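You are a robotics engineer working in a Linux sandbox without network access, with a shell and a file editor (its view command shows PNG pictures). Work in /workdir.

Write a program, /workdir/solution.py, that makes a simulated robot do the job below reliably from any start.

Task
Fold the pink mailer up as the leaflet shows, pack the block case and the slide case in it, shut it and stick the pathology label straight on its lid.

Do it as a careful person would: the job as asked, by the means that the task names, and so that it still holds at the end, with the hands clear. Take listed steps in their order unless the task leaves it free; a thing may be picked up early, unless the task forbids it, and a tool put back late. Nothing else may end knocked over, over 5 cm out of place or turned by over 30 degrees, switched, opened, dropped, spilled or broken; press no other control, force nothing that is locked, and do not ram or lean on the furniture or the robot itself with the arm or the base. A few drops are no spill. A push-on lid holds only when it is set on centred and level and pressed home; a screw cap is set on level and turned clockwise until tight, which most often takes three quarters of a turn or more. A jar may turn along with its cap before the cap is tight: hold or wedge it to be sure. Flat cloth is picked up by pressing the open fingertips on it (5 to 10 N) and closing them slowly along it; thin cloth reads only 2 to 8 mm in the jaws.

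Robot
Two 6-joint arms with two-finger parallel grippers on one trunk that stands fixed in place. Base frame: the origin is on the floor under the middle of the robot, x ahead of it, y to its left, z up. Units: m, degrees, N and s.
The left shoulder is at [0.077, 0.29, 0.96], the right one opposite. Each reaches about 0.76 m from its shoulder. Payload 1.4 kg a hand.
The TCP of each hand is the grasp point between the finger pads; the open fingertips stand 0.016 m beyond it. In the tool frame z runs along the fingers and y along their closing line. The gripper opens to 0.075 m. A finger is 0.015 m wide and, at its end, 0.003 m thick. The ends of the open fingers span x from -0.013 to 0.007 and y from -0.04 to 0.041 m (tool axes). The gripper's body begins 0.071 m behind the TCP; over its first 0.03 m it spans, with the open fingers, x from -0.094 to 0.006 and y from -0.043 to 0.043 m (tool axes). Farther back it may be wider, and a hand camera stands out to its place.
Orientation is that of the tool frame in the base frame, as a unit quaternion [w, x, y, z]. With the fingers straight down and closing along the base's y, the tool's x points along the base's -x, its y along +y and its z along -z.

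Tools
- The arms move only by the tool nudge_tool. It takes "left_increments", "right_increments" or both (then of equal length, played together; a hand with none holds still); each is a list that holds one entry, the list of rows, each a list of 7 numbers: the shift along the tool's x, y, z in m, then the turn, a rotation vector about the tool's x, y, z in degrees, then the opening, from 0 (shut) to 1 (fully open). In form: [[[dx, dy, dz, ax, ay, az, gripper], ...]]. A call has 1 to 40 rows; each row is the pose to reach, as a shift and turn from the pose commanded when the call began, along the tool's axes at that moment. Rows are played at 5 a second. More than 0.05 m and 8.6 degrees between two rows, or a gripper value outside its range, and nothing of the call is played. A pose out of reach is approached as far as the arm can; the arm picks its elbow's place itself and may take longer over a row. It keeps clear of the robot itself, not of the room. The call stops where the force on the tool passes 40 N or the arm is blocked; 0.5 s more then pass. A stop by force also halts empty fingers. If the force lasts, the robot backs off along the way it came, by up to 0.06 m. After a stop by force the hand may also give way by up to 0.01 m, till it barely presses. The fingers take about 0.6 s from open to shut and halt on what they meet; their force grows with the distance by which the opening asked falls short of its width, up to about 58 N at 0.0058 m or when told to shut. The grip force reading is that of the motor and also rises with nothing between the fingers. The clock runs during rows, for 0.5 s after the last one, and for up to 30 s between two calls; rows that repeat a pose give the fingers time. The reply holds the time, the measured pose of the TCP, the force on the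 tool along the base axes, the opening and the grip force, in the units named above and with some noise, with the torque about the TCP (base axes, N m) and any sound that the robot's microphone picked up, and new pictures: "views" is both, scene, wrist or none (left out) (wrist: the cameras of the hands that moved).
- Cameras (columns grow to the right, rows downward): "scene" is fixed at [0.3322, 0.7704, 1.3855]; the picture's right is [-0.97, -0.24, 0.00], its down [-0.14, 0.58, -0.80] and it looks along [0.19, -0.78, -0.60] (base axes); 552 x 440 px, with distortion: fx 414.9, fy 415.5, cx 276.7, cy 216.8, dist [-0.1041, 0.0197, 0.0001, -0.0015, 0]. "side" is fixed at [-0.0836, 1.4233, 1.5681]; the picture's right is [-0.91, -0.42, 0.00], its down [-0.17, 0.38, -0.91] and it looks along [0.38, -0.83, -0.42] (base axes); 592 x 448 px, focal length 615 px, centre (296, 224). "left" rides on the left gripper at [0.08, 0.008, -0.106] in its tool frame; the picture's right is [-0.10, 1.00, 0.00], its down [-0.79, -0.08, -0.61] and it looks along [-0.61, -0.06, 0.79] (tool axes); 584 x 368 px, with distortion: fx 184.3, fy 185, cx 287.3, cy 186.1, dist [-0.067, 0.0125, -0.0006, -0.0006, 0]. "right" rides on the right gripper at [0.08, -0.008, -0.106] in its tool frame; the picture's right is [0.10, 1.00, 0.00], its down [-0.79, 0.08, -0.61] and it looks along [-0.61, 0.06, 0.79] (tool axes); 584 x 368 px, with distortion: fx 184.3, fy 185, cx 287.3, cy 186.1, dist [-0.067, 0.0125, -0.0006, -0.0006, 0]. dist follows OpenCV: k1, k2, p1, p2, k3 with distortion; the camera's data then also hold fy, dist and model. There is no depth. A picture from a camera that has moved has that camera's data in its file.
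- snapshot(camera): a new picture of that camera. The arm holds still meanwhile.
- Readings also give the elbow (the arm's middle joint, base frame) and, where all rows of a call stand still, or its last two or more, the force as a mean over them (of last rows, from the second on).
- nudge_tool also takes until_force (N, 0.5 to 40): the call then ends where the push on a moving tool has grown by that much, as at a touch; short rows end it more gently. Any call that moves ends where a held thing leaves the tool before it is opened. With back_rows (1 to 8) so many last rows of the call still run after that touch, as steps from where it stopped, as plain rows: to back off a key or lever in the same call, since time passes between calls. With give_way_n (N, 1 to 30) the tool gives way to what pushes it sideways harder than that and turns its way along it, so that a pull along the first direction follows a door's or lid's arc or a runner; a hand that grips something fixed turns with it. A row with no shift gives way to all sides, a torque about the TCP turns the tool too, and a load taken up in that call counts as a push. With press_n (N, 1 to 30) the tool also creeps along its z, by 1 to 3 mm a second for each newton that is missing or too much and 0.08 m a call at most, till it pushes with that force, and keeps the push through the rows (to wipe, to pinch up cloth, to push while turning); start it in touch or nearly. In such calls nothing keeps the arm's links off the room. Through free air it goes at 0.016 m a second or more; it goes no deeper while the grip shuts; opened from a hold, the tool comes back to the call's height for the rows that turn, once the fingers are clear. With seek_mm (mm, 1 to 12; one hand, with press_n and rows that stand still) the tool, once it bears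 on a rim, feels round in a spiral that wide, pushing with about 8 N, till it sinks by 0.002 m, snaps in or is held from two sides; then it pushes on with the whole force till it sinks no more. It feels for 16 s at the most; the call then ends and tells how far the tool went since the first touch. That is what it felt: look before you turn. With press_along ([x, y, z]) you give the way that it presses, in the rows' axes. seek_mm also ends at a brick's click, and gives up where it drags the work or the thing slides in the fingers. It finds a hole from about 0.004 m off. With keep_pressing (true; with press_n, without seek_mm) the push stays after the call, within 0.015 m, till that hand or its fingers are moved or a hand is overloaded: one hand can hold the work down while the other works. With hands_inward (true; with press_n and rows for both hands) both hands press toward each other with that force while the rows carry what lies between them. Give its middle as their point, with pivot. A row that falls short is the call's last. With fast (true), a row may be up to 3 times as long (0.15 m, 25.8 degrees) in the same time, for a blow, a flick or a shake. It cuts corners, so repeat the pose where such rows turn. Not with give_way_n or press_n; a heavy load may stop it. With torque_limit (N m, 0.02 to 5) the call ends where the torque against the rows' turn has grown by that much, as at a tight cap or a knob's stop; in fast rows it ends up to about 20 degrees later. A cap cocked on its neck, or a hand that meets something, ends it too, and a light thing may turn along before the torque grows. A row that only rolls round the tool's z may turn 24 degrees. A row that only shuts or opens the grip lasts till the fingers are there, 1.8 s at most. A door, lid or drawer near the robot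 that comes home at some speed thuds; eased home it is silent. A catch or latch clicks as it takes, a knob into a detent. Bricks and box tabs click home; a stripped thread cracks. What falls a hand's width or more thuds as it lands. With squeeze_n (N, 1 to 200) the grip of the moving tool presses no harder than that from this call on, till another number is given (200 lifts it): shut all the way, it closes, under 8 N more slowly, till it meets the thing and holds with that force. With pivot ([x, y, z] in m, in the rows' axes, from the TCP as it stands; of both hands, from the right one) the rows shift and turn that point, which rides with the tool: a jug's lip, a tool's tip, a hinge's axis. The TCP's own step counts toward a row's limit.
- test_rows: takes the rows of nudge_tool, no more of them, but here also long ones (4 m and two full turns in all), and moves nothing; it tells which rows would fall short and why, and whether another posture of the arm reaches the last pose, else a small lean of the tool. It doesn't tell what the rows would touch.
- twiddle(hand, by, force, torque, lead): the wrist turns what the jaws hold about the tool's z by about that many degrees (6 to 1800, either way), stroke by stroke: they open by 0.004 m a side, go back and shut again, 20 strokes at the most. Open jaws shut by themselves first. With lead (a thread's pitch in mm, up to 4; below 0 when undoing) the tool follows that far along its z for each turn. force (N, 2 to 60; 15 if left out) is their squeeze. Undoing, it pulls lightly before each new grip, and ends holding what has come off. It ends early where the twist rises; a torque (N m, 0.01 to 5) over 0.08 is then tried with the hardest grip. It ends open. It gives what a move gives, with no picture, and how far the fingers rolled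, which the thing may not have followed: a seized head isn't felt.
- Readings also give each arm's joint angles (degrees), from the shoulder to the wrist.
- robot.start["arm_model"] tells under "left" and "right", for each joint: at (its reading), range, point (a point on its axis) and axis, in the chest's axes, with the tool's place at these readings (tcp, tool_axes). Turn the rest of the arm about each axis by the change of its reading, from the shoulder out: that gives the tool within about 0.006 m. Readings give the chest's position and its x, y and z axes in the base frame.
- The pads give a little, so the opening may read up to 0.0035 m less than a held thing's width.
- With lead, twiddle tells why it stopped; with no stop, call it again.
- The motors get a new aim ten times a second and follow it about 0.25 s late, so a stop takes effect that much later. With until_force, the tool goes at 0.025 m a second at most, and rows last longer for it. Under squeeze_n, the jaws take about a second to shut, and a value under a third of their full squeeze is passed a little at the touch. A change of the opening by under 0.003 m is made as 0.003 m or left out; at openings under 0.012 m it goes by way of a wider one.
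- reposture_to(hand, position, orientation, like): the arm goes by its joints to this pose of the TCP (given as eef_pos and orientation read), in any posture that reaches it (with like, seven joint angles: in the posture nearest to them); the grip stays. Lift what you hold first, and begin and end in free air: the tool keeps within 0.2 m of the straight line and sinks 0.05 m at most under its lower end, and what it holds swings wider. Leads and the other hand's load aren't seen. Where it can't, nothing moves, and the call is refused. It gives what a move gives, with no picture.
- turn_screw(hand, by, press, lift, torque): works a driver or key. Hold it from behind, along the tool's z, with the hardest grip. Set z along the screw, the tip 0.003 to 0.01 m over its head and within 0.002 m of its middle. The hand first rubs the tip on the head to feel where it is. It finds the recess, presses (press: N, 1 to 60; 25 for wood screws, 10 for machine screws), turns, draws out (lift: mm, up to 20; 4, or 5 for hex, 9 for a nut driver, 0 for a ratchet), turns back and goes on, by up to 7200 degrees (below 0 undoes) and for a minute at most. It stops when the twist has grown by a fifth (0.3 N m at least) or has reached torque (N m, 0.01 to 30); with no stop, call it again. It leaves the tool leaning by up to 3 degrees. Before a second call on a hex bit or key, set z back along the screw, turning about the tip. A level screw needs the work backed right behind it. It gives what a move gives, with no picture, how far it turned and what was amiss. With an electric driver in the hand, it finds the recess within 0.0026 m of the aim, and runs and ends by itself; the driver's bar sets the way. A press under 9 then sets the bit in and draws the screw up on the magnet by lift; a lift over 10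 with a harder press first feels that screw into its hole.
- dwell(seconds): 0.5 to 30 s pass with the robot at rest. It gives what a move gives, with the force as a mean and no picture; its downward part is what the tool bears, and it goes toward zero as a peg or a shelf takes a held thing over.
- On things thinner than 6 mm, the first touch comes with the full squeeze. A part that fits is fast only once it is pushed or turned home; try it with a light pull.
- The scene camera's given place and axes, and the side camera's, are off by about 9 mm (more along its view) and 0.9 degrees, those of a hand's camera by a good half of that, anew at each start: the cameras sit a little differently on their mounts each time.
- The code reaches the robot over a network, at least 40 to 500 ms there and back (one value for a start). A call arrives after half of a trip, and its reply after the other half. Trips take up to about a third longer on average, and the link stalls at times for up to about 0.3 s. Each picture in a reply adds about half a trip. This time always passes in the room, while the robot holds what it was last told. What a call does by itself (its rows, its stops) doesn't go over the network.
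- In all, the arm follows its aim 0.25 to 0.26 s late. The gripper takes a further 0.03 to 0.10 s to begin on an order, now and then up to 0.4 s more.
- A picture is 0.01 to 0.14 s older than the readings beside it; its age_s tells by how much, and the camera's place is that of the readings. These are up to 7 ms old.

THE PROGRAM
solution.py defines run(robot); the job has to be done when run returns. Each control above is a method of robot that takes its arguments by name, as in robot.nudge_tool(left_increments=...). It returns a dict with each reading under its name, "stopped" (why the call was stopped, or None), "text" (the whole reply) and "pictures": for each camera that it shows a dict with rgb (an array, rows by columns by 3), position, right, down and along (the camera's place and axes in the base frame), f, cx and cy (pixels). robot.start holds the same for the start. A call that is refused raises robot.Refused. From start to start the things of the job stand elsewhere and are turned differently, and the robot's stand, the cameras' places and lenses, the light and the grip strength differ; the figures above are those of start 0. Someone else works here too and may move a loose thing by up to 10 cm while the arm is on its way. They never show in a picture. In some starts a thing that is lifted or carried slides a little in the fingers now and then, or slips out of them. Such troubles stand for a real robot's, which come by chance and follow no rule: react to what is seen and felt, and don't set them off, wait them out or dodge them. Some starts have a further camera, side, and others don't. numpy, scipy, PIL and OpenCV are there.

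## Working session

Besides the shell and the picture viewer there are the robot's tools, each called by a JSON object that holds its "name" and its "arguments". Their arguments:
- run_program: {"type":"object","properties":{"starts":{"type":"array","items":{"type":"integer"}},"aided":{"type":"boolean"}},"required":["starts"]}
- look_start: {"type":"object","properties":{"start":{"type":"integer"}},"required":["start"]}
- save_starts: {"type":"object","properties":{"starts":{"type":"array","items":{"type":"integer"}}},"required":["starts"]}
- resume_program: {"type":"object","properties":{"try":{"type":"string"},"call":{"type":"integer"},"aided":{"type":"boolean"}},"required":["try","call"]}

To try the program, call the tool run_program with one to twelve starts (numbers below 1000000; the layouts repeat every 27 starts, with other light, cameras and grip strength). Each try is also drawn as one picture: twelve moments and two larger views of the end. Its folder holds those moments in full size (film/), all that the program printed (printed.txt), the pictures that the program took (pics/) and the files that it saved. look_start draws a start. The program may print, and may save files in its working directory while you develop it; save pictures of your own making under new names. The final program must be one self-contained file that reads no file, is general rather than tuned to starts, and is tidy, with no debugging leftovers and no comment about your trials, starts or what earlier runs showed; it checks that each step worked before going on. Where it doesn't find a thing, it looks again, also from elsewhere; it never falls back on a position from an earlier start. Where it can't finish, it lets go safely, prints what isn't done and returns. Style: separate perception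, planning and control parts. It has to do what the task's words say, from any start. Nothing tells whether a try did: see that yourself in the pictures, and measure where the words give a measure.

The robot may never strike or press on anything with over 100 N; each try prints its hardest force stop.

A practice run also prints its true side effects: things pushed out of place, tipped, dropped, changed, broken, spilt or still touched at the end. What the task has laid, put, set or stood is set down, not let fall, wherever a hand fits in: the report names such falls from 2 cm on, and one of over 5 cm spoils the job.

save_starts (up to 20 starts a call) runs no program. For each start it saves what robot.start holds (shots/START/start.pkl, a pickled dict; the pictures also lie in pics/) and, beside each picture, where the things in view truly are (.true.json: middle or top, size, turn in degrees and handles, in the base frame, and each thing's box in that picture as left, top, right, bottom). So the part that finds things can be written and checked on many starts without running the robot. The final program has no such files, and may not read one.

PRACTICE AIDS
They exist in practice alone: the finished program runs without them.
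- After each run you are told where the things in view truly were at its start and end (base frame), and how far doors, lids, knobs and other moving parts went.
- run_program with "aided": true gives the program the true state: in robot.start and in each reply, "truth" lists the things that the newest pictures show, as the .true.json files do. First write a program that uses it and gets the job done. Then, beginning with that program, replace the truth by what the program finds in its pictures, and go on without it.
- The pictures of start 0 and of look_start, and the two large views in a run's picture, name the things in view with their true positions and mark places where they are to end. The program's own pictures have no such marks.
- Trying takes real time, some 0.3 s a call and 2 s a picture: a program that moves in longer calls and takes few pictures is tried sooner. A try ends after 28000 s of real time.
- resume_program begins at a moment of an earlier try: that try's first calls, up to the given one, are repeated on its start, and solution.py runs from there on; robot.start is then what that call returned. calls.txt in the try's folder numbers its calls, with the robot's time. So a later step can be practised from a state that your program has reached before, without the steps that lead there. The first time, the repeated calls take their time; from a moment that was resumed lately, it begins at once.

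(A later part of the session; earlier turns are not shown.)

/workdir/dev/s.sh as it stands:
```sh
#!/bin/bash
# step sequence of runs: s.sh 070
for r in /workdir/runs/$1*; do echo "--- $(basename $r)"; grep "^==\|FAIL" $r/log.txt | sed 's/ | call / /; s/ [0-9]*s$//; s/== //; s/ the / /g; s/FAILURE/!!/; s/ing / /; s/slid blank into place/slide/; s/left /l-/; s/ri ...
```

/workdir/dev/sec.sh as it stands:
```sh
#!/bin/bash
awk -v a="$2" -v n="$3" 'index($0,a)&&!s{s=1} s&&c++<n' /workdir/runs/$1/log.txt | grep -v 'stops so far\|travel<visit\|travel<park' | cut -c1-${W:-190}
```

```bash
cd /workdir; dev/sec.sh 083_start62 '== packing the slide' 34 | cut -c1-170; dev/s.sh 083 | cut -c1-700
```

```text
== packing the slide case | call 398 660s
   choose 6 plan_grip<hover<pack 1 [0, 0, 0, 30] [192.  83.  20.  50.  57.   6.   6. 137. 141.]
   401 travel<hover R[187 25 57] e[0.5 -3.7 -1.2] F[0 0 0] w75.0
 THING#43 slide case 0.80 [445.2 -158.6 743.3]-89.1 err[-1.4 -2.8 -4.7]0.9
   choose 6 plan_grip<hover<pack 1 [0, 0, 0, 30] [192.  83.  20.  50.  57.   6.   6. 137. 141.]
   choose 6 plan_grip<pack 1 [0, 0, 0, 30] [192.  83.  20.  50.  57.   6.   6. 137. 141.]
   403 pack R[189 28 13] e[0.3 -1.7 0.3] F[-1 -0 1] w52.0
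   405 pack R[188 28 58] e[-1.4 -0.2 -3.0] F[0 -0 -1] w31.5 g21
   406 travel<pack R[-31 -33 95] e[1.3 -4.5 -2.7] F[0 -0 0] w31.5 g21
 SEE#44 0.63 0s [412.8 23.9 -89.7] moved[-0.9 -0.6 0.0]-0.2 F=90 B=89 RFE=90 RBE=90 RO=91 RT=86 RI=95 LFE=90 LBE=90 LO=90 LT=86 LI=92
   true M(418 23 1|-90 t0) F=90 B=89 RFE=90? RBE=90? RO=90? RT=80 RI=99? LFE=90 LBE=90 LO=90 LT=82 LI=97 | err [-0.9 -5.2 -2.6]0.3  RT=6 LI=-5 LT=4
 HELD#45 slide case 0.80 [-0.3 -3.4 -0.3]0.0
   410 pack R[-27 -6 18] e[2.1 -2.5 -1.1] F[-0 -1 0] w31.5 g22
   411 pack R[-26 -7 6] e[2.7 -3.7 -2.3] F[0 -1 6] w31.8 g21
   413 pack R[-30 -15 91] e[-1.6 0.0 -2.9] F[1 1 -1] w43.5
 LIES#46 slide case True
== folding the tuck flap | call 415 700s
   choose 20 fit_beside<hold_wall<start_tuck 1 [(12, 88)] [168. 122.  20.  50.  94.  40.  35. 158. 191.]
   417 travel<approach L[-42 -52 85] e[-1.8 -0.7 -2.7] F[0 -1 1] w26.5
 SEE#47 0.58 0s [410.3 21.8 -89.9] moved[2.1 -2.5 0.0]-0.2 F=91 B=89 RFE=90 RBE=90 RO=91 RT=86 RI=95 LFE=90 LBE=90 LO=90 LT=86 LI=92
   true M(418 23 1|-90 t0) F=90 B=89 RFE=90 RBE=90? RO=90? RT=80 RI=99? LFE=89 LBE=89 LO=90 LT=82 LI=97 | err [1.2 -7.7 -2.6]0.1  RT=6 LI=-5 LT=4
   420 hold_wall<start_tuck L[-42 -51 46] e[-1.9 0.5 -1.4] F[-0 -0 1] w26.5
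   421 hold_wall<start_tuck L[-43 -52 45] e[-2.8 -0.9 -2.7] F[2 1 11] w2.5 g56
   422 travel<start_tuck R[48 53 189] e[0.4 -2.6 2.3] F[0 1 1] w29.5
   423 settle<start_tuck R[48 53 188] e[0.4 -2.4 0.7] F[-1 -0 -0] w29.5
   424 settle<start_tuck R[49 54 188] e[1.8 -1.3 0.7] F[0 0 1] w29.5
   425 start_tuck R[48 54 187] e[0.1 -1.6 0.2] F[1 0 1] w2.0 g56
   426 start_tuck R[49 50 168] e[1.7 2.4 0.6] F[1 -2 1] w2.0 g56
   428 start_tuck R[91 36 190] e[-0.2 4.1 3.0] F[-1 3 -2] w24.0
 SEE#48 0.58 1s [415.6 23.4 -88.7] moved[0.5 2.8 0.0]1.1 F=92 B=87 Tk=48 RFE=90 RBE=90 RO=91 RT=86 RI=95 LFE=90 LBE=90 LO=90 LT=86 LI=92
--- 083_start55
slide 18;slide 27;study blank 36;bend a front ear up 56; !! mailer has moved approach<hold_down<hold_floor;bend a front ear up 65;bend front wall up 88;rais front wall 114;slide 133;straighten l-front ear 143;fold front wall 153;fold l-front ear 178;bend l-back ear up 185;fold l-back ear 205;fold r-front ear 224;bend r-back ear up 233;fold r-back ear 257;mak back and r-walls 278;mak l-wall 333;pack block case 383;pack slide case 404;fold tuck flap 421;fold r-wing 434;fold l-wing 455;shutt lid 486;peel label off 552;lay label on lid 567;press label down 579;end call 596 1071s M(470 46 1|-90 t0) F=90 B=91? Lid=81 Tk=98 RFE=90 RBE=90? RO=;
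--- 083_start56
slide 18;study blank 27;bend a front ear up 47;bend front wall up 68;slide 90;rais front wall 100;slide 118;straighten l-front ear 128;fold front wall 137;fold l-front ear 160;bend l-back ear up 167;slide 185;fold l-back ear 195;fold r-front ear 217;bend r-back ear up 227;fold r-back ear 251;mak back and r-walls 274;mak l-wall 457;slid box into place 497; !! mailer has moved approach<hold_wall<shift_box;slid box into place 507;pack block case 518;pack slide case 536;fold tuck flap 553;fold r-wing 570;fold l-wing 591;shutt lid 622;peel label off 687;lay label on lid 695;press label down 709;end call 726 1192s M(413 92 1|-88 t0) F=89 B=91 Lid=92 Tk=88 RFE=89? RBE=90? RO=;
--- 083_start57
slide 18;slide 27;study blank 36;bend a front ear up 56;bend a front ear up 77;bend front wall up 97;rais front wall 117;straighten l-front ear 134;fold front wall 140;fold l-front ear 159;bend l-back ear up 166;fold l-back ear 184;fold r-front ear 203; !! mailer has moved approach<hold_down<hold_floor;fold r-front ear 213; !! card is not between fingers check_pinch<set_front_ear;slide 226;fold r-front ear 235;bend r-back ear up 245;fold r-back ear 267;mak back and r-walls 290;mak l-wall 383;slid box into place 421;slid box into place 434;pack block case 444;slid box into place 463;pack slide case 476;fold tuck flap 494;fold r-wing 508;fold l-wing 529;shutt lid 562;peel label off 628;lay lab
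--- 083_start58
slide 18;slide 27;slide 36;study blank 45;bend a front ear up 67;bend a front ear up 88;bend front wall up 106;rais front wall 124;straighten l-front ear 137;fold front wall 143;fold l-front ear 166;bend l-back ear up 173;fold l-back ear 191;fold r-front ear 214;bend r-back ear up 223; !! mailer has moved approach<hold_down<hold_floor;bend r-back ear up 234;bend r-back ear up 255;bend r-back ear up 273;bend r-back ear up 291;bend r-back ear up 309;fold r-back ear 327;mak back and r-walls 350;mak l-wall 409;slid box into place 449;pack block case 462;pack slide case 480;fold tuck flap 496;fold r-wing 509;fold l-wing 530;shutt lid 560;peel label off 632;lay label on lid 647;press label down 65
--- 083_start59
slide 18;study blank 27;bend a front ear up 49;bend front wall up 70;rais front wall 88;straighten l-front ear 101;fold front wall 107;fold l-front ear 128;bend l-back ear up 139;fold l-back ear 161;fold r-front ear 180;bend r-back ear up 189; !! mailer has moved approach<hold_down<hold_floor;slide 200;bend r-back ear up 209;bend r-back ear up 230;fold r-back ear 248;mak back and r-walls 267;mak l-wall 341;pack block case 384; !! block case lies too close to someth plan_grip<hover<pack;pack block case 393; !! a pose is out of r-arm's reach commands<pack; !! mailer is not to be seen look;end call 434 911s M(388 106 53|-126 t90) F=90 B=90 RFE=90 RBE=90? RO=90 RT=82? R;
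--- 083_start60
slide 18;study blank 27;slide 49;bend a front ear up 58;bend front wall up 79;rais front wall 97;straighten l-front ear 110;fold front wall 116;fold l-front ear 141;bend l-back ear up 148;fold l-back ear 166;fold r-front ear 185;bend r-back ear up 194; !! mailer has moved approach<hold_down<hold_floor;bend r-back ear up 205;bend r-back ear up 226;fold r-back ear 248;mak back and r-walls 267;mak l-wall 339;pack block case 382; !! block case is not in hand check_hold<pack;pack block case 409;pack slide case 441;fold tuck flap 458;fold r-wing 473;fold l-wing 494;shutt lid 525;peel label off 590;lay label on lid 599;press label down 611;end call 628 1068s M(448 22 1|-96 t0) F=90 B=91? Lid=81 Tk=
--- 083_start61
slide 18;slide 27;study blank 36;bend a front ear up 56;bend front wall up 79;slide 105;rais front wall 115;straighten l-front ear 131;fold front wall 137;fold l-front ear 158;bend l-back ear up 165;bend l-back ear up 187;fold l-back ear 209;fold r-front ear 228; !! card is not between fingers check_pinch<set_front_ear;fold r-front ear 241; !! card is not between fingers check_pinch<set_front_ear;fold r-front ear 255; !! card is not between fingers check_pinch<set_front_ear;fold r-front ear 269; !! card is not between fingers check_pinch<set_front_ear;slide 282;fold r-front ear 291; !! card is not between fingers check_pinch<set_front_ear;slide 304;fold r-front ear 313; !! card is not betwee
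--- 083_start62
slide 18;slide 27;slide 36;slide 45;study blank 54;bend a front ear up 77;bend front wall up 98;rais front wall 124;straighten l-front ear 137;fold front wall 143;fold l-front ear 168;bend l-back ear up 175;fold l-back ear 195;fold r-front ear 214;bend r-back ear up 223;fold r-back ear 247;mak back and r-walls 266;mak l-wall 324;slid box into place 367;pack block case 380;pack slide case 398;fold tuck flap 415;fold r-wing 430;fold l-wing 451;shutt lid 482;peel label off 547;lay label on lid 554;press label down 566;end call 583 971s M(436 20 1|-90 t0) F=90? B=91? Lid=81? Tk=97? RFE=90 RBE=90? R;
--- 083_start64
slide 18;study blank 27;bend a front ear up 49;bend front wall up 70;rais front wall 88;slide 101;straighten l-front ear 111;fold front wall 121;fold l-front ear 146;bend l-back ear up 157;fold l-back ear 179;fold r-front ear 198;bend r-back ear up 207; !! mailer has moved approach<hold_down<hold_floor;slide 218;bend r-back ear up 227;fold r-back ear 248;mak back and r-walls 267;mak l-wall 327;pack block case 370;pack slide case 391;fold tuck flap 409;fold r-wing 425;fold l-wing 446;shutt lid 477;peel label off 545;lay label on lid 559;press label down 571;end call 588 1151s M(431 46 1|-89 t0) F=90 B=91? Lid=82 Tk=97 RFE=90 RBE=90? RO=;
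--- 083_start73
slide 18;slide 27;study blank 36;bend a front ear up 58;bend front wall up 81;rais front wall 105;straighten l-front ear 120;fold front wall 126;fold l-front ear 149;bend l-back ear up 156;fold l-back ear 174;fold r-front ear 193;bend r-back ear up 202;fold r-back ear 224;mak back and r-walls 243;mak l-wall 315;slid box into place 356;pack block case 369;pack slide case 385;fold tuck flap 401;fold r-wing 414;fold l-wing 435;shutt lid 465;peel label off 530;lay label on lid 538;press label down 550;end call 567 953s M(424 26 1|-91 t0) F=89 B=91? Lid=92 Tk=88 RFE=90? RBE=90? RO=;
--- 083_start79
slide 18;slide 27;study blank 36;slide 58;bend a front ear up 67;bend a front ear up 88;slide 110;bend front wall up 120;slide 145;rais front wall 155;straighten l-front ear 174;fold front wall 184;fold l-front ear 205;bend l-back ear up 212;fold l-back ear 230;slide 249;fold r-front ear 259;bend r-back ear up 269;fold r-back ear 291;mak back and r-walls 310;mak l-wall 382;slid box into place 420;pack block case 433;pack slide case 451;fold tuck flap 467;fold r-wing 480;fold l-wing 501;shutt lid 531;peel label off 600;lay label on lid 608;press label down 620;end call 637 1221s M(430 39 1|-88 t0) F=89 B=91? Lid=92? Tk=88 RFE=90 RBE=90? RO;
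--- 083_start80
slide 18;study blank 27;bend a front ear up 48;bend front wall up 71;rais front wall 93;slide 108;straighten l-front ear 118;fold front wall 127;fold l-front ear 152;slide 159;bend l-back ear up 169;fold l-back ear 190;fold r-front ear 211;bend r-back ear up 220; !! mailer has moved approach<hold_down<hold_floor;slide 231;bend r-back ear up 240;bend r-back ear up 263;fold r-back ear 281;mak back and r-walls 300;mak l-wall 373;pack block case 411;pack slide case 431; !! no free way for r-hand route<travel<pack;pack slide case 447; !! no free way for r-hand route<travel<pack;pack slide case 471; !! no free way for r-hand route<travel<pack;pack slide case 493; !! no free way for r-hand route<tr
```

```bash
cd /workdir; dev/sec.sh 083_start80 '== packing the slide' 24 | cut -c1-170; echo; dev/sec.sh 083_start59 '== packing the block' 60 | cut -c1-170
```

```text
== packing the slide case | call 431 752s
   choose 6 plan_grip<hover<pack 1 [0, 0, 0, 30] [118. 119.  20.  50.  57.   6.   6. 227. 260.]
   433 travel<hover R[221 138 59] e[3.2 0.0 -0.3] F[0 0 1] w75.0
 THING#47 slide case 0.79 [563.5 -171.6 743.6]-98.2 err[-9.1 9.1 -4.4]1.8
   choose 6 plan_grip<hover<pack 1 [0, 0, 0, 30] [118. 119.  20.  50.  57.   6.   6. 227. 260.]
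   choose 6 plan_grip<pack 1 [0, 0, 0, 30] [118. 119.  20.  50.  57.   6.   6. 227. 260.]
   435 pack R[219 144 16] e[1.1 1.1 2.1] F[-0 -0 2] w52.5
   436 settle<pack R[218 144 13] e[0.1 0.7 -0.0] F[-0 -0 0] w52.5
   438 pack R[217 143 58] e[-0.2 0.2 -5.3] F[0 -1 -1] w31.2 g24
 FAILURE no free way for the right hand route<travel<pack
   439 travel<pack R[218 144 14] e[1.0 0.5 0.7] F[0 0 -0] w31.2 g25
   441 pack R[218 132 95] e[0.3 0.7 -3.7] F[-0 -1 -1] w43.2
 SEE#48 0.63 0s [438.9 50.5 -95.6] moved[2.7 -3.6 0.0]0.3 F=95 B=90 RFE=90 RBE=90 RO=89 RT=86 RI=95 LFE=90 LBE=90 LO=89 LT=83 LI=95
   true M(439 49 1|-97 t0) F=89 B=89? RFE=89 RBE=89? RO=90? RT=84 RI=95? LFE=89 LBE=90 LO=90 LT=83 LI=97 | err [-1.5 -0.3 -3.2]1.4  F=5
== packing the slide case | call 447 784s
 LIES#49 slide case False

== packing the block case | call 384 794s
   choose 5 plan_grip<hover<pack 4 [0, 0, 10, 30] [163.  81.  20.  50.  53.   5.  16. 235. 235. 224.]
   389 travel<hover R[347 124 62] e[1.9 0.5 1.7] F[-1 -3 0] w75.0
 THING#39 block case 0.32 [589.7 -263.8 743.4]-90.3 err[4.8 3.7 -4.6]-0.3
 FAILURE the block case lies too close to something plan_grip<hover<pack
   choose 8 drag_free<pack 4 ['.'] [104. 214.  20. 448.  49.  40.  83.  24.   8.  29.]
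   391 travel<drag_free R[296 180 26] e[-1.5 -0.0 1.5] F[-0 -4 6] w0.0 g46
   392 rise<drag_free R[298 141 81] e[-0.7 6.1 6.2] F[1 -1 0] w0.0 g46
 THING#40 block case 0.12 [572.0 -268.2 743.3]-92.3 err[6.1 4.2 -4.7]-0.3
== packing the block case | call 393 823s
   choose 0 plan_grip<hover<pack 60 [30, 180, 0, 38] [174.  72.  20.  50.  38.   0.   2. 223. 224. 210.]
   395 travel<hover R[295 165 59] e[-1.1 0.9 1.9] F[2 -3 -0] w75.0
 THING#41 block case 0.84 [570.2 -272.9 744.0]-92.2 err[10.8 2.6 -4.0]-0.2
   choose 0 plan_grip<hover<pack 60 [30, 180, 0, 38] [174.  72.  20.  50.  38.   0.   2. 223. 224. 210.]
   choose 0 plan_grip<pack 60 [30, 180, 0, 38] [174.  72.  20.  50.  38.   0.   2. 223. 224. 210.]
   397 pack R[301 163 17] e[-0.5 0.9 4.1] F[-0 -2 2] w75.0
   398 settle<pack R[301 164 16] e[-0.7 1.8 3.6] F[-2 -3 6] w74.7
   399 settle<pack R[300 164 16] e[-0.9 1.8 3.5] F[-2 -3 5] w74.7
   401 pack R[301 163 58] e[0.8 -0.9 -5.2] F[1 -1 -1] w46.7 g21
   402 travel<pack R[22 -28 99] e[0.7 -3.8 -1.8] F[-3 0 -1] w46.7 g21
 SEE#42 0.73 1s [335.0 141.1 -131.4] moved[-99.8 -85.9 -0.0]-39.9 F=89 B=90 RFE=90 RBE=90 RO=90 RT=86 RI=94 LFE=90 LBE=90 LO=91 LT=85 LI=94
   true M(327 145 1|-131 t0) F=89? B=90 RFE=90 RBE=90 RO=90 RT=82 RI=98 LFE=89? LBE=90 LO=90? LT=82? LI=98? | err [-2.3 8.6 -1.5]-0.4  RT=4 RI=-4
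 HELD#43 block case 0.44 [-3.7 -1.7 -0.6]-4.0
 FAILURE a pose is out of the right arm's reach commands<pack
   406 travel<pack R[147 450 14] e[-0.5 2.0 0.9] F[0 0 0] w46.7 g22
   408 pack R[146 437 96] e[-1.5 0.4 -2.2] F[-0 1 -1] w58.9
 SEE#44 0.11 1s NONE
 SEE#45 0.09 1s NONE
 SEE#46 0.11 1s NONE
 SEE#47 0.18 1s NONE
 SEE#48 0.22 1s NONE
 SEE#49 0.08 1s NONE
 FAILURE the mailer is not to be seen look
   431 let_go<withdraw R[110 12 203] e[-1.3 -0.2 0.3] F[-0 -0 -0] w74.7
== end call 434 911s M(388 106 53|-126 t90) F=90 B=90 RFE=90 RBE=90? RO=90 RT=82? RI=98 LFE=90 LBE=90 LO=90 LT=82 LI=98
```

```bash
cd /workdir; cat src/e_plan.py
```

```text
# ----------------------------------------------------------------------------------------------
# Planning
# ----------------------------------------------------------------------------------------------

UPRIGHT = np.array([[0, -1, 0], [-1, 0, 0], [0, 0, -1.0]])
PARK = {hand: pose(DOWN, (310, -340 * SIDES[hand], 930)) for hand in HANDS}
FLAT_HELD = ('floor', 'left outer', 'right outer')
SHANK = np.tile(FINGER_CLOUD[:, 2] < 2, 2)
LIFT_LEANS = ((0, 12), (0, 22), (12, 22), (20, 26))
LIFT_GAP = 42.0
CREASE_MOMENT = 1.45
NO_LOAD = np.zeros((0, 3))
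SQUARE = -90
CASE_GRIP = np.array([9, 0, 13.5])
BLANK_PLACE, BOX_PLACE = (413, 45), (410, 20)
PRESS_SPOTS = [('lid', 0, 165), ('tuck', 0, 242), ('back', 0, 83), ('front', 0, -80), ('floor', 0, 0)] + [
    (f'{side} {name}', sign * x, y) for side, sign in SIDES.items()
    for name, x, y in (('inner', 184, 0), ('outer', 115, 0), ('front ear', 102, -80), ('back ear', 102, 80), ('wing', 95, 170))]

# A moment of some work: the hand's place, the mailer's shape and the panels that are touched.
Scene = namedtuple('Scene', 'way mailer touched')


def aim(back=0.0, right=0.0, spin=0.0):
    """A tool rotation in the mailer's frame: fingers down and closing along x, then spun about
    the vertical, then pointed toward the lid and toward the right by so many degrees."""
    return turn(Y, -right) @ turn(X, back) @ turn(Z, spin) @ UPRIGHT


def facing(hand, back, inward, spin):
    """The same in the base frame, mirrored for the left hand."""
    return turn(Z, SQUARE) @ aim(back, -SIDES[hand] * inward, SIDES[hand] * spin)


def reaching(rotation, point, with_point=TIP):
    """The tool's pose that brings a point of the tool to a point in space."""
    return pose(rotation, point - rotation @ with_point)


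def backed_off(tool, distance):
    return shifted(tool, -distance * tool[:3, 2])


def viewpoint(rotation, target, distance):
    """The tool's pose from which its camera has a point, so far off, well clear of the fingers."""
    return reaching(rotation, target, np.array([80 - distance * sin(14), 0, distance * cos(14) - 106]))


def finger_point(rotation, facing, gap, depth=0.0):
    """The point of the tool, so far up the fingers, that meets a flap first when moved a given way.

    With open jaws it lies on the trailing finger's pad, with shut jaws on the leading side."""
    z = TIP[2] - depth
    back, thickness = np.interp(z, FINGER_Z, FINGER_BACK), np.interp(z, FINGER_Z, FINGER_THICKNESS)
    along, across = facing @ rotation[:, :2]
    y = -np.sign(across) * gap / 2 if gap else np.clip(20 * across, -thickness, thickness)
    return np.array([np.clip(TIP[0] + 40 * along, back, 7), y, z])


def block_cloud(size):
    """Points all over a block that stands on the origin."""
    steps = [np.linspace(-half, half, int(half / 4) + 2) for half in np.divide(size, 2)]
    return np.array(list(product(*steps))) + (0, 0, size[2] / 2)


def base_of(name, place):
    """The upright frame under the middle of a case, however it lies."""
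    points = apply(place, block_cloud(SIZES[name]))
    return flat_pose(*points.mean(0)[:2], yaw_of(place), points[:, 2].min())


def crease_moment(name):
    """The moment in N mm that it takes to fold a crease."""
    _, _, (x, y, _), outline = PANELS[name]
    return CREASE_MOMENT * np.ptp(outline @ (y, -x))


def rest_angle(angle):
    """Where a crease comes to rest after a short fold to an angle."""
    return 0.55 * (angle - 11)


def footprint(mailer):
    """Points along the edges of the card that lies low, in the mailer's frame."""
    points = np.vstack([apply(frame, np.pad(sheet.points[::4], ((0, 0), (0, 1))))
                        for frame, sheet, _ in mailer_faces(Mailer(pose(), mailer.angles))])
    return points[points[:, 2] < 60]


def placed(points, places):
    """Where points lie on the table for each (x, y, yaw)."""
    places = np.asarray(places, float)[..., None]
    spots = (points[:, 0] + 1j * points[:, 1]) * np.exp(1j * np.radians(places[..., 2, :]))
    return np.stack([spots.real + places[..., 0, :], spots.imag + places[..., 1, :]], -1)


def place_of(mailer):
    return np.r_[mailer.place[:2, 3], yaw_of(mailer.place)]


def working_room(table, mailer, places):
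    """For each place, the room that is left for the mailer and for the fingers that lift its flaps."""
    landings = [(0, -130 if mailer.angles['front'] < 25 else -60, 0)]
    landings += [(228 * sign, -15, 0) for side, sign in SIDES.items() if mailer.angles[f'{side} outer'] < 45]
    landings += [(140 * sign, 76, 0) for side, sign in SIDES.items() if mailer.angles[f'{side} back ear'] < 10]
    clear = table.clearance(placed(np.vstack([footprint(mailer), landings]), places)).min(-1) - 5
    return np.minimum(clear, table.inside(placed(np.array(landings), places)).min(-1))


def working_place(table, mailer):
    """The place nearest to the arms' middle that has room to work, or else the roomiest."""
    wished = BOX_PLACE if mailer.angles['left outer'] > 80 else BLANK_PLACE
    places = np.array(list(product(wished[0] + np.arange(0, 160, 5), wished[1] + np.arange(0, 240, 5), [SQUARE])))
    lack = np.maximum(8 - working_room(table, mailer, places), 0)
    return places[np.argmin(np.linalg.norm(places[:, :2] - wished, axis=1) + 20 * lack)]


def next_stop(table, mailer, target):
    """The first stop on a way that slides and turns the blank to a target, clear of other things."""
    start, points, balance = place_of(mailer), footprint(mailer), np.array([[0, 45.0]])
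    clear = min(12, table.clearance(placed(points, start)).min())
    inside = min(60, table.inside(placed(balance, start)).min())
    short = wrap(target[2] - start[2])
    ways = [np.array([start, (*target[:2], start[2] + short)])]
    for swing, x, y, shares in product((short, short - np.copysign(360, short)), range(340, 560, 20), range(-20, 360, 20),
                                       ((0, 1), (0.5, 0.5))):
        ways.append(np.array([start, *((x, y, start[2] + share * swing) for share in shares), (*target[:2], start[2] + swing)]))

    def lengths(way):
        return np.linalg.norm(np.diff(way, axis=0) * (1, 1, 2.5), axis=1)

    def cost(way):
        places = np.vstack([np.linspace(a, b, int(length / 20) + 2) for a, b, length in zip(way, way[1:], lengths(way))])
        lack = max(clear - table.clearance(placed(points, places)).min(), inside - table.inside(placed(balance, places)).min(), 0)
        return lengths(way).sum() + 50 * (lengths(way) > 12).sum() + 60 * lack

    way = min(ways, key=cost)
    return next((stop for stop, length in zip(way[1:], lengths(way)) if length > 12), way[-1])


class Swing:
    """The way of a finger that folds a flap about its crease from behind."""

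    def __init__(self, mailer, name, spot, rotation, gap=0.0, anchor=None, sway=0.0):
        parent, hinge, outward, _ = PANELS[name]
        frame = mailer.frames()[parent]
        self.mailer, self.name, self.gap, self.sway = mailer, name, gap, sway
        self.rotation = mailer.place[:3, :3] @ rotation
        self.outward, self.up = frame[:3, :3] @ outward, frame[:3, 2]
        self.length = (np.r_[spot, 0] - hinge) @ outward
        self.foot = apply(frame, (*spot, 0)) - self.length * self.outward
        self.moment = crease_moment(name)
        line = outward if anchor is None else np.r_[np.subtract(spot, anchor), 0]
        self.skew = frame[:3, :3] @ (line / (line @ outward) - outward)

    def tool(self, out, up, depth=0.0, facing=None):
        point = finger_point(self.rotation, -self.outward if facing is None else facing, self.gap, depth)
        return reaching(self.rotation, self.foot + out * self.outward + up * self.up, point)

    def tip(self, tool):
        """How far out from the crease, and how high, the fingertip stands."""
        offset = apply(tool, finger_point(self.rotation, -self.outward, self.gap)) - self.foot
        return offset @ self.outward, offset @ self.up

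    def bearing(self, tool):
        out, up = self.tip(tool)
        return np.degrees(np.arctan2(up, out))

    def way(self, angle, radius=None, depth=0.0, inward=0.0, load=1.0, step=7.0):
        """The finger, so far up from its tip, behind the flap: folding it and pushing toward the crease."""
        radius = radius or self.length
        along = cos(angle) * self.outward + sin(angle) * self.up
        across = cos(angle) * self.up - sin(angle) * self.outward
        tool = self.tool(radius * cos(angle) + HALF_CARD * sin(angle),
                         HALF_CARD + radius * sin(angle) + (min(load, 1) * self.sway - HALF_CARD) * cos(angle),
                         depth, None if self.gap else across)
        return Way(tool, self.gap, load * self.moment / radius * across - inward * (along + self.skew), step)

    def rolling(self, angle, depth, **options):
        """Like way, but so that nothing slides: the flap's edge rests so far up the finger
        until the flap has passed the finger's slope, and from there on the tip pushes."""
        slope = np.degrees(np.arctan2(-self.rotation[:, 2] @ self.up, -self.rotation[:, 2] @ self.outward))
        if angle < slope:
            return self.way(angle, depth=depth, inward=2 * (1 - angle / slope), **options)
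        hinge = np.cross(self.outward, self.up)
        slant = self.rotation[:, 2] @ hinge
        way = self.way(angle, self.length - depth * np.sqrt(1 - slant ** 2), **options)
        return way._replace(tool=shifted(way.tool, depth * slant * hinge))

    def scene(self, way, angle):
        return Scene(way, self.mailer.folded({self.name: angle}), (self.name,))

    def catching(self, push, angle, *touched):
        """The scenes in which the flat flap is caught by its edge and bent to an angle."""
        return [self.scene(self.way(a, inward=push), a)._replace(touched=(self.name, *touched)) for a in (angle, 0)]


class Stance:
    """A hand's pose, with what is needed to judge the room around it."""

    def __init__(self, arm, tool, gap=0.0, force=NO_FORCE, load=NO_LOAD):
        hand = arm.hand
        self.hand, self.tool, self.gap, self.force = hand, tool, gap, force
        self.joint_room = joint_room(hand, tool)
        if self.joint_room < -6:
            return
        joints = solve(hand, tool)
        strain = yielding(hand, joints, force) if force.any() else 0
        excess = max(1, np.linalg.norm(strain) / MOST_STRAIN)
        self.force, self.command = force / excess, forward(hand, joints - arm.offsets + strain / excess)
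        self.joint_room = min(self.joint_room + 3, joint_room(hand, self.command))
        self.cloud = apply(tool, np.vstack([hand_cloud(gap), load]))
        self.centres = arm_spheres(hand, tool)[:13]

    def room_beside(self, other):
        if min(self.joint_room, other.joint_room) < -6:
            return -50.0
        room = arms_apart({self.hand: self.command, other.hand: other.command})
        room = max(room - 36, (room - 5) / 5)
        if apart(self.tool, other.tool)[0] > 450:
            return room
        for first, second in ((self, other), (other, self)):
            tree = cKDTree(first.cloud)
            room = min(room, (tree.query(second.centres)[0] - RADII[:13]).min())
        return min(room, tree.query(self.cloud, distance_upper_bound=60)[0].min() - 8, 50)


class Planner:
    """Judges poses and finds ways through free air."""

    def __init__(self, arms):
        self.arms = arms
        self.obstacles = {}
        self.caution = 0

    def avoid(self, name, place):
        """Keep the hands off a case, or off the label and the feeder under it."""
        if name == 'label':
            self.obstacles['label'] = place @ pose(position=-15 * Z), np.divide(SIZES[name], 2) + (6, 6, 20)
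            self.obstacles['feeder'] = place @ pose(position=(0, 40, -37)), np.array([50, 55, 37])
        else:
            self.obstacles[name] = place @ pose(position=SIZES[name][2] / 2 * Z), np.divide(SIZES[name], 2)

    def clearances(self, cloud):
        return [(abs(apply(inverse(place), cloud)) - half_size).max(1).min() for place, half_size in self.obstacles.values()]

    def stance(self, hand):
        arm = self.arms[hand]
        return Stance(arm, arm.goal, arm.gap, arm.force)

    def rooms(self, stance, mailer, other, touching):
        if stance.joint_room < -6:
            return [stance.joint_room - 20]
        cloud, fingers = stance.cloud, 2 * len(FINGER_CLOUD)
        rooms = [3 * stance.joint_room, off_trunk(stance.hand, stance.command),
                 mailer.distance(stance.centres[-7:]) - 20, stance.room_beside(other or self.stance(OTHER[stance.hand]))]
        if touching is None:
            rooms += [cloud[:, 2].min() - mailer.place[2, 3], mailer.distance(cloud)]
        else:
            rooms += [cloud[fingers:, 2].min() - mailer.place[2, 3], mailer.distance(cloud[fingers:]),
                      2 * mailer.distance(cloud[:fingers][SHANK], touching) + 3]
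        return rooms + self.clearances(cloud)

    def room(self, stance, mailer, other=None, touching=None):
        """The least room around a hand, in mm. The fingers may touch the panels named."""
        return min(self.rooms(stance, mailer, other, touching))

    def trial(self, hand, scenes):
        """The room in each scene of some work, with the other hand where it is."""
        for way, mailer, touched in scenes:
            yield self.room(Stance(self.arms[hand], *way[:3]), mailer, None, touched)

    def choose(self, options, trial, enough=14):
        """The first option with room enough in all that trial yields for it, else the roomiest."""
        most, best = -np.inf, None
        for option in options:
            least = np.inf
            for room in trial(*option):
                least = min(least, room)
                if least <= most:
                    break
            else:
                most, best = least, option
            if most >= enough + self.caution:
                break
        if most < 0:
            raise NoRoom('there is no room for the hands')
        return best

    def stroke(self, table, mailer, stop):
        """How far toward a stop both hands can drag the blank, and their poses row by row."""
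        start, z = place_of(mailer), mailer.place[2, 3]
        spots = [np.array([x, y, CARD]) for name, x, y in PRESS_SPOTS if mailer.point(name, x, y)[2] < z + CARD]

        def moment(share, lean, *pair):
            place = flat_pose(*(start + share * (stop - start)), z)
            return place, {hand: reaching(facing(hand, 20, lean, 0), apply(place, spot))
                           for hand, spot in zip(HANDS, pair)}

        def worth(share, lean, *pair):
            tips = placed(np.array(pair), np.linspace(start, start + share * (stop - start), 5))
            if table.inside(tips).min() < 18 or (tips[:, 0, 1] - tips[:, 1, 1]).min() < 90:
                return 0
            stretch = np.linalg.norm(tips - [shoulder(hand)[:2] for hand in HANDS], axis=2).max()
            return 400 + 200 * share + min(np.linalg.norm(pair[0] - pair[1]), 300) - 0.5 * stretch - lean

        def trial(share, *option):
            for part in (0, share, share / 2):
                place, tools = moment(part, *option)
                left, right = (Stance(self.arms[hand], shifted(tool, 5 * Z)) for hand, tool in tools.items())
                yield min(self.room(one, Mailer(place, mailer.angles), other, PANELS) for one, other in ((left, right), (right, left)))

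        most = min(1, 65 / (abs(stop[2] - start[2]) + 1))
        options = [(share * most, lean, *pair) for share, lean, pair in product((1, 0.7, 0.4), (20, 38), permutations(spots, 2))]
        options = sorted((option for option in options if worth(*option)), key=lambda option: -worth(*option))
        share, *option = self.choose(options[:150], trial, enough=10)
        count = int(share * np.linalg.norm((stop - start) * (1, 1, 3)) / 9) + 3
        return moment(share, *option)[0], [moment(part, *option)[1] for part in np.linspace(0, share, count)]

    def joint_line(self, hand, start, end):
        first, last = solve(hand, start), solve(hand, end)
        count = int(max(apart(start, end)[0] / 35, abs(last - first).max() / 6.5)) + 1
        return [forward(hand, first + (last - first) * (step + 1) / count) for step in range(count)]

    def route(self, hand, goal, gap, mailer, load=NO_LOAD):
        """Ways from where the hand is to a goal, around whatever stands between."""
        arm = self.arms[hand]
        if joint_room(hand, goal) < -6:
            raise Failure(f'a place is out of the {hand} arm\'s reach')
        wide = max(gap, arm.gap, arm.width)

        def raised(tool, rise):
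            for back in (0, 30, 60, 100):
                above = shifted(tool, rise * Z + back * unit((shoulder(hand) - tool[:3, 3]) * (1, 1, 0)))
                if joint_room(hand, above) > 0:
                    return [above]
            return []

        detours = [[]] + [raised(arm.goal, first) + middle + raised(goal, second)
                          for middle in ([], [PARK[hand]])
                          for first, second in ((40, 40), (0, 90), (90, 0), (90, 90), (160, 160))]
        detours += [[backed_off(arm.goal, 60), *detour] for detour in detours[:5]
                    if joint_room(hand, backed_off(arm.goal, 60)) > 0]
        other = self.stance(OTHER[hand])

        def room_at(tool):
            return self.room(Stance(self.arms[hand], tool, wide, load=load), mailer, other)

        enough = min(14, room_at(arm.goal) - 1, room_at(goal) - 1)
        best = (-np.inf, None)
        for detour in detours:
            stops = [arm.goal, *detour, goal]
            tools = [tool for a, b in zip(stops, stops[1:]) for tool in self.joint_line(hand, a, b)]
            room = min(map(room_at, tools))
            if room > best[0]:
                best = (room, tools)
            if room >= enough:
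                break
        if best[0] < min(enough, 2):
            raise Failure(f'no free way for the {hand} hand')
        return [Way(tool, gap, NO_FORCE, rows=1) for tool in best[1]]
```

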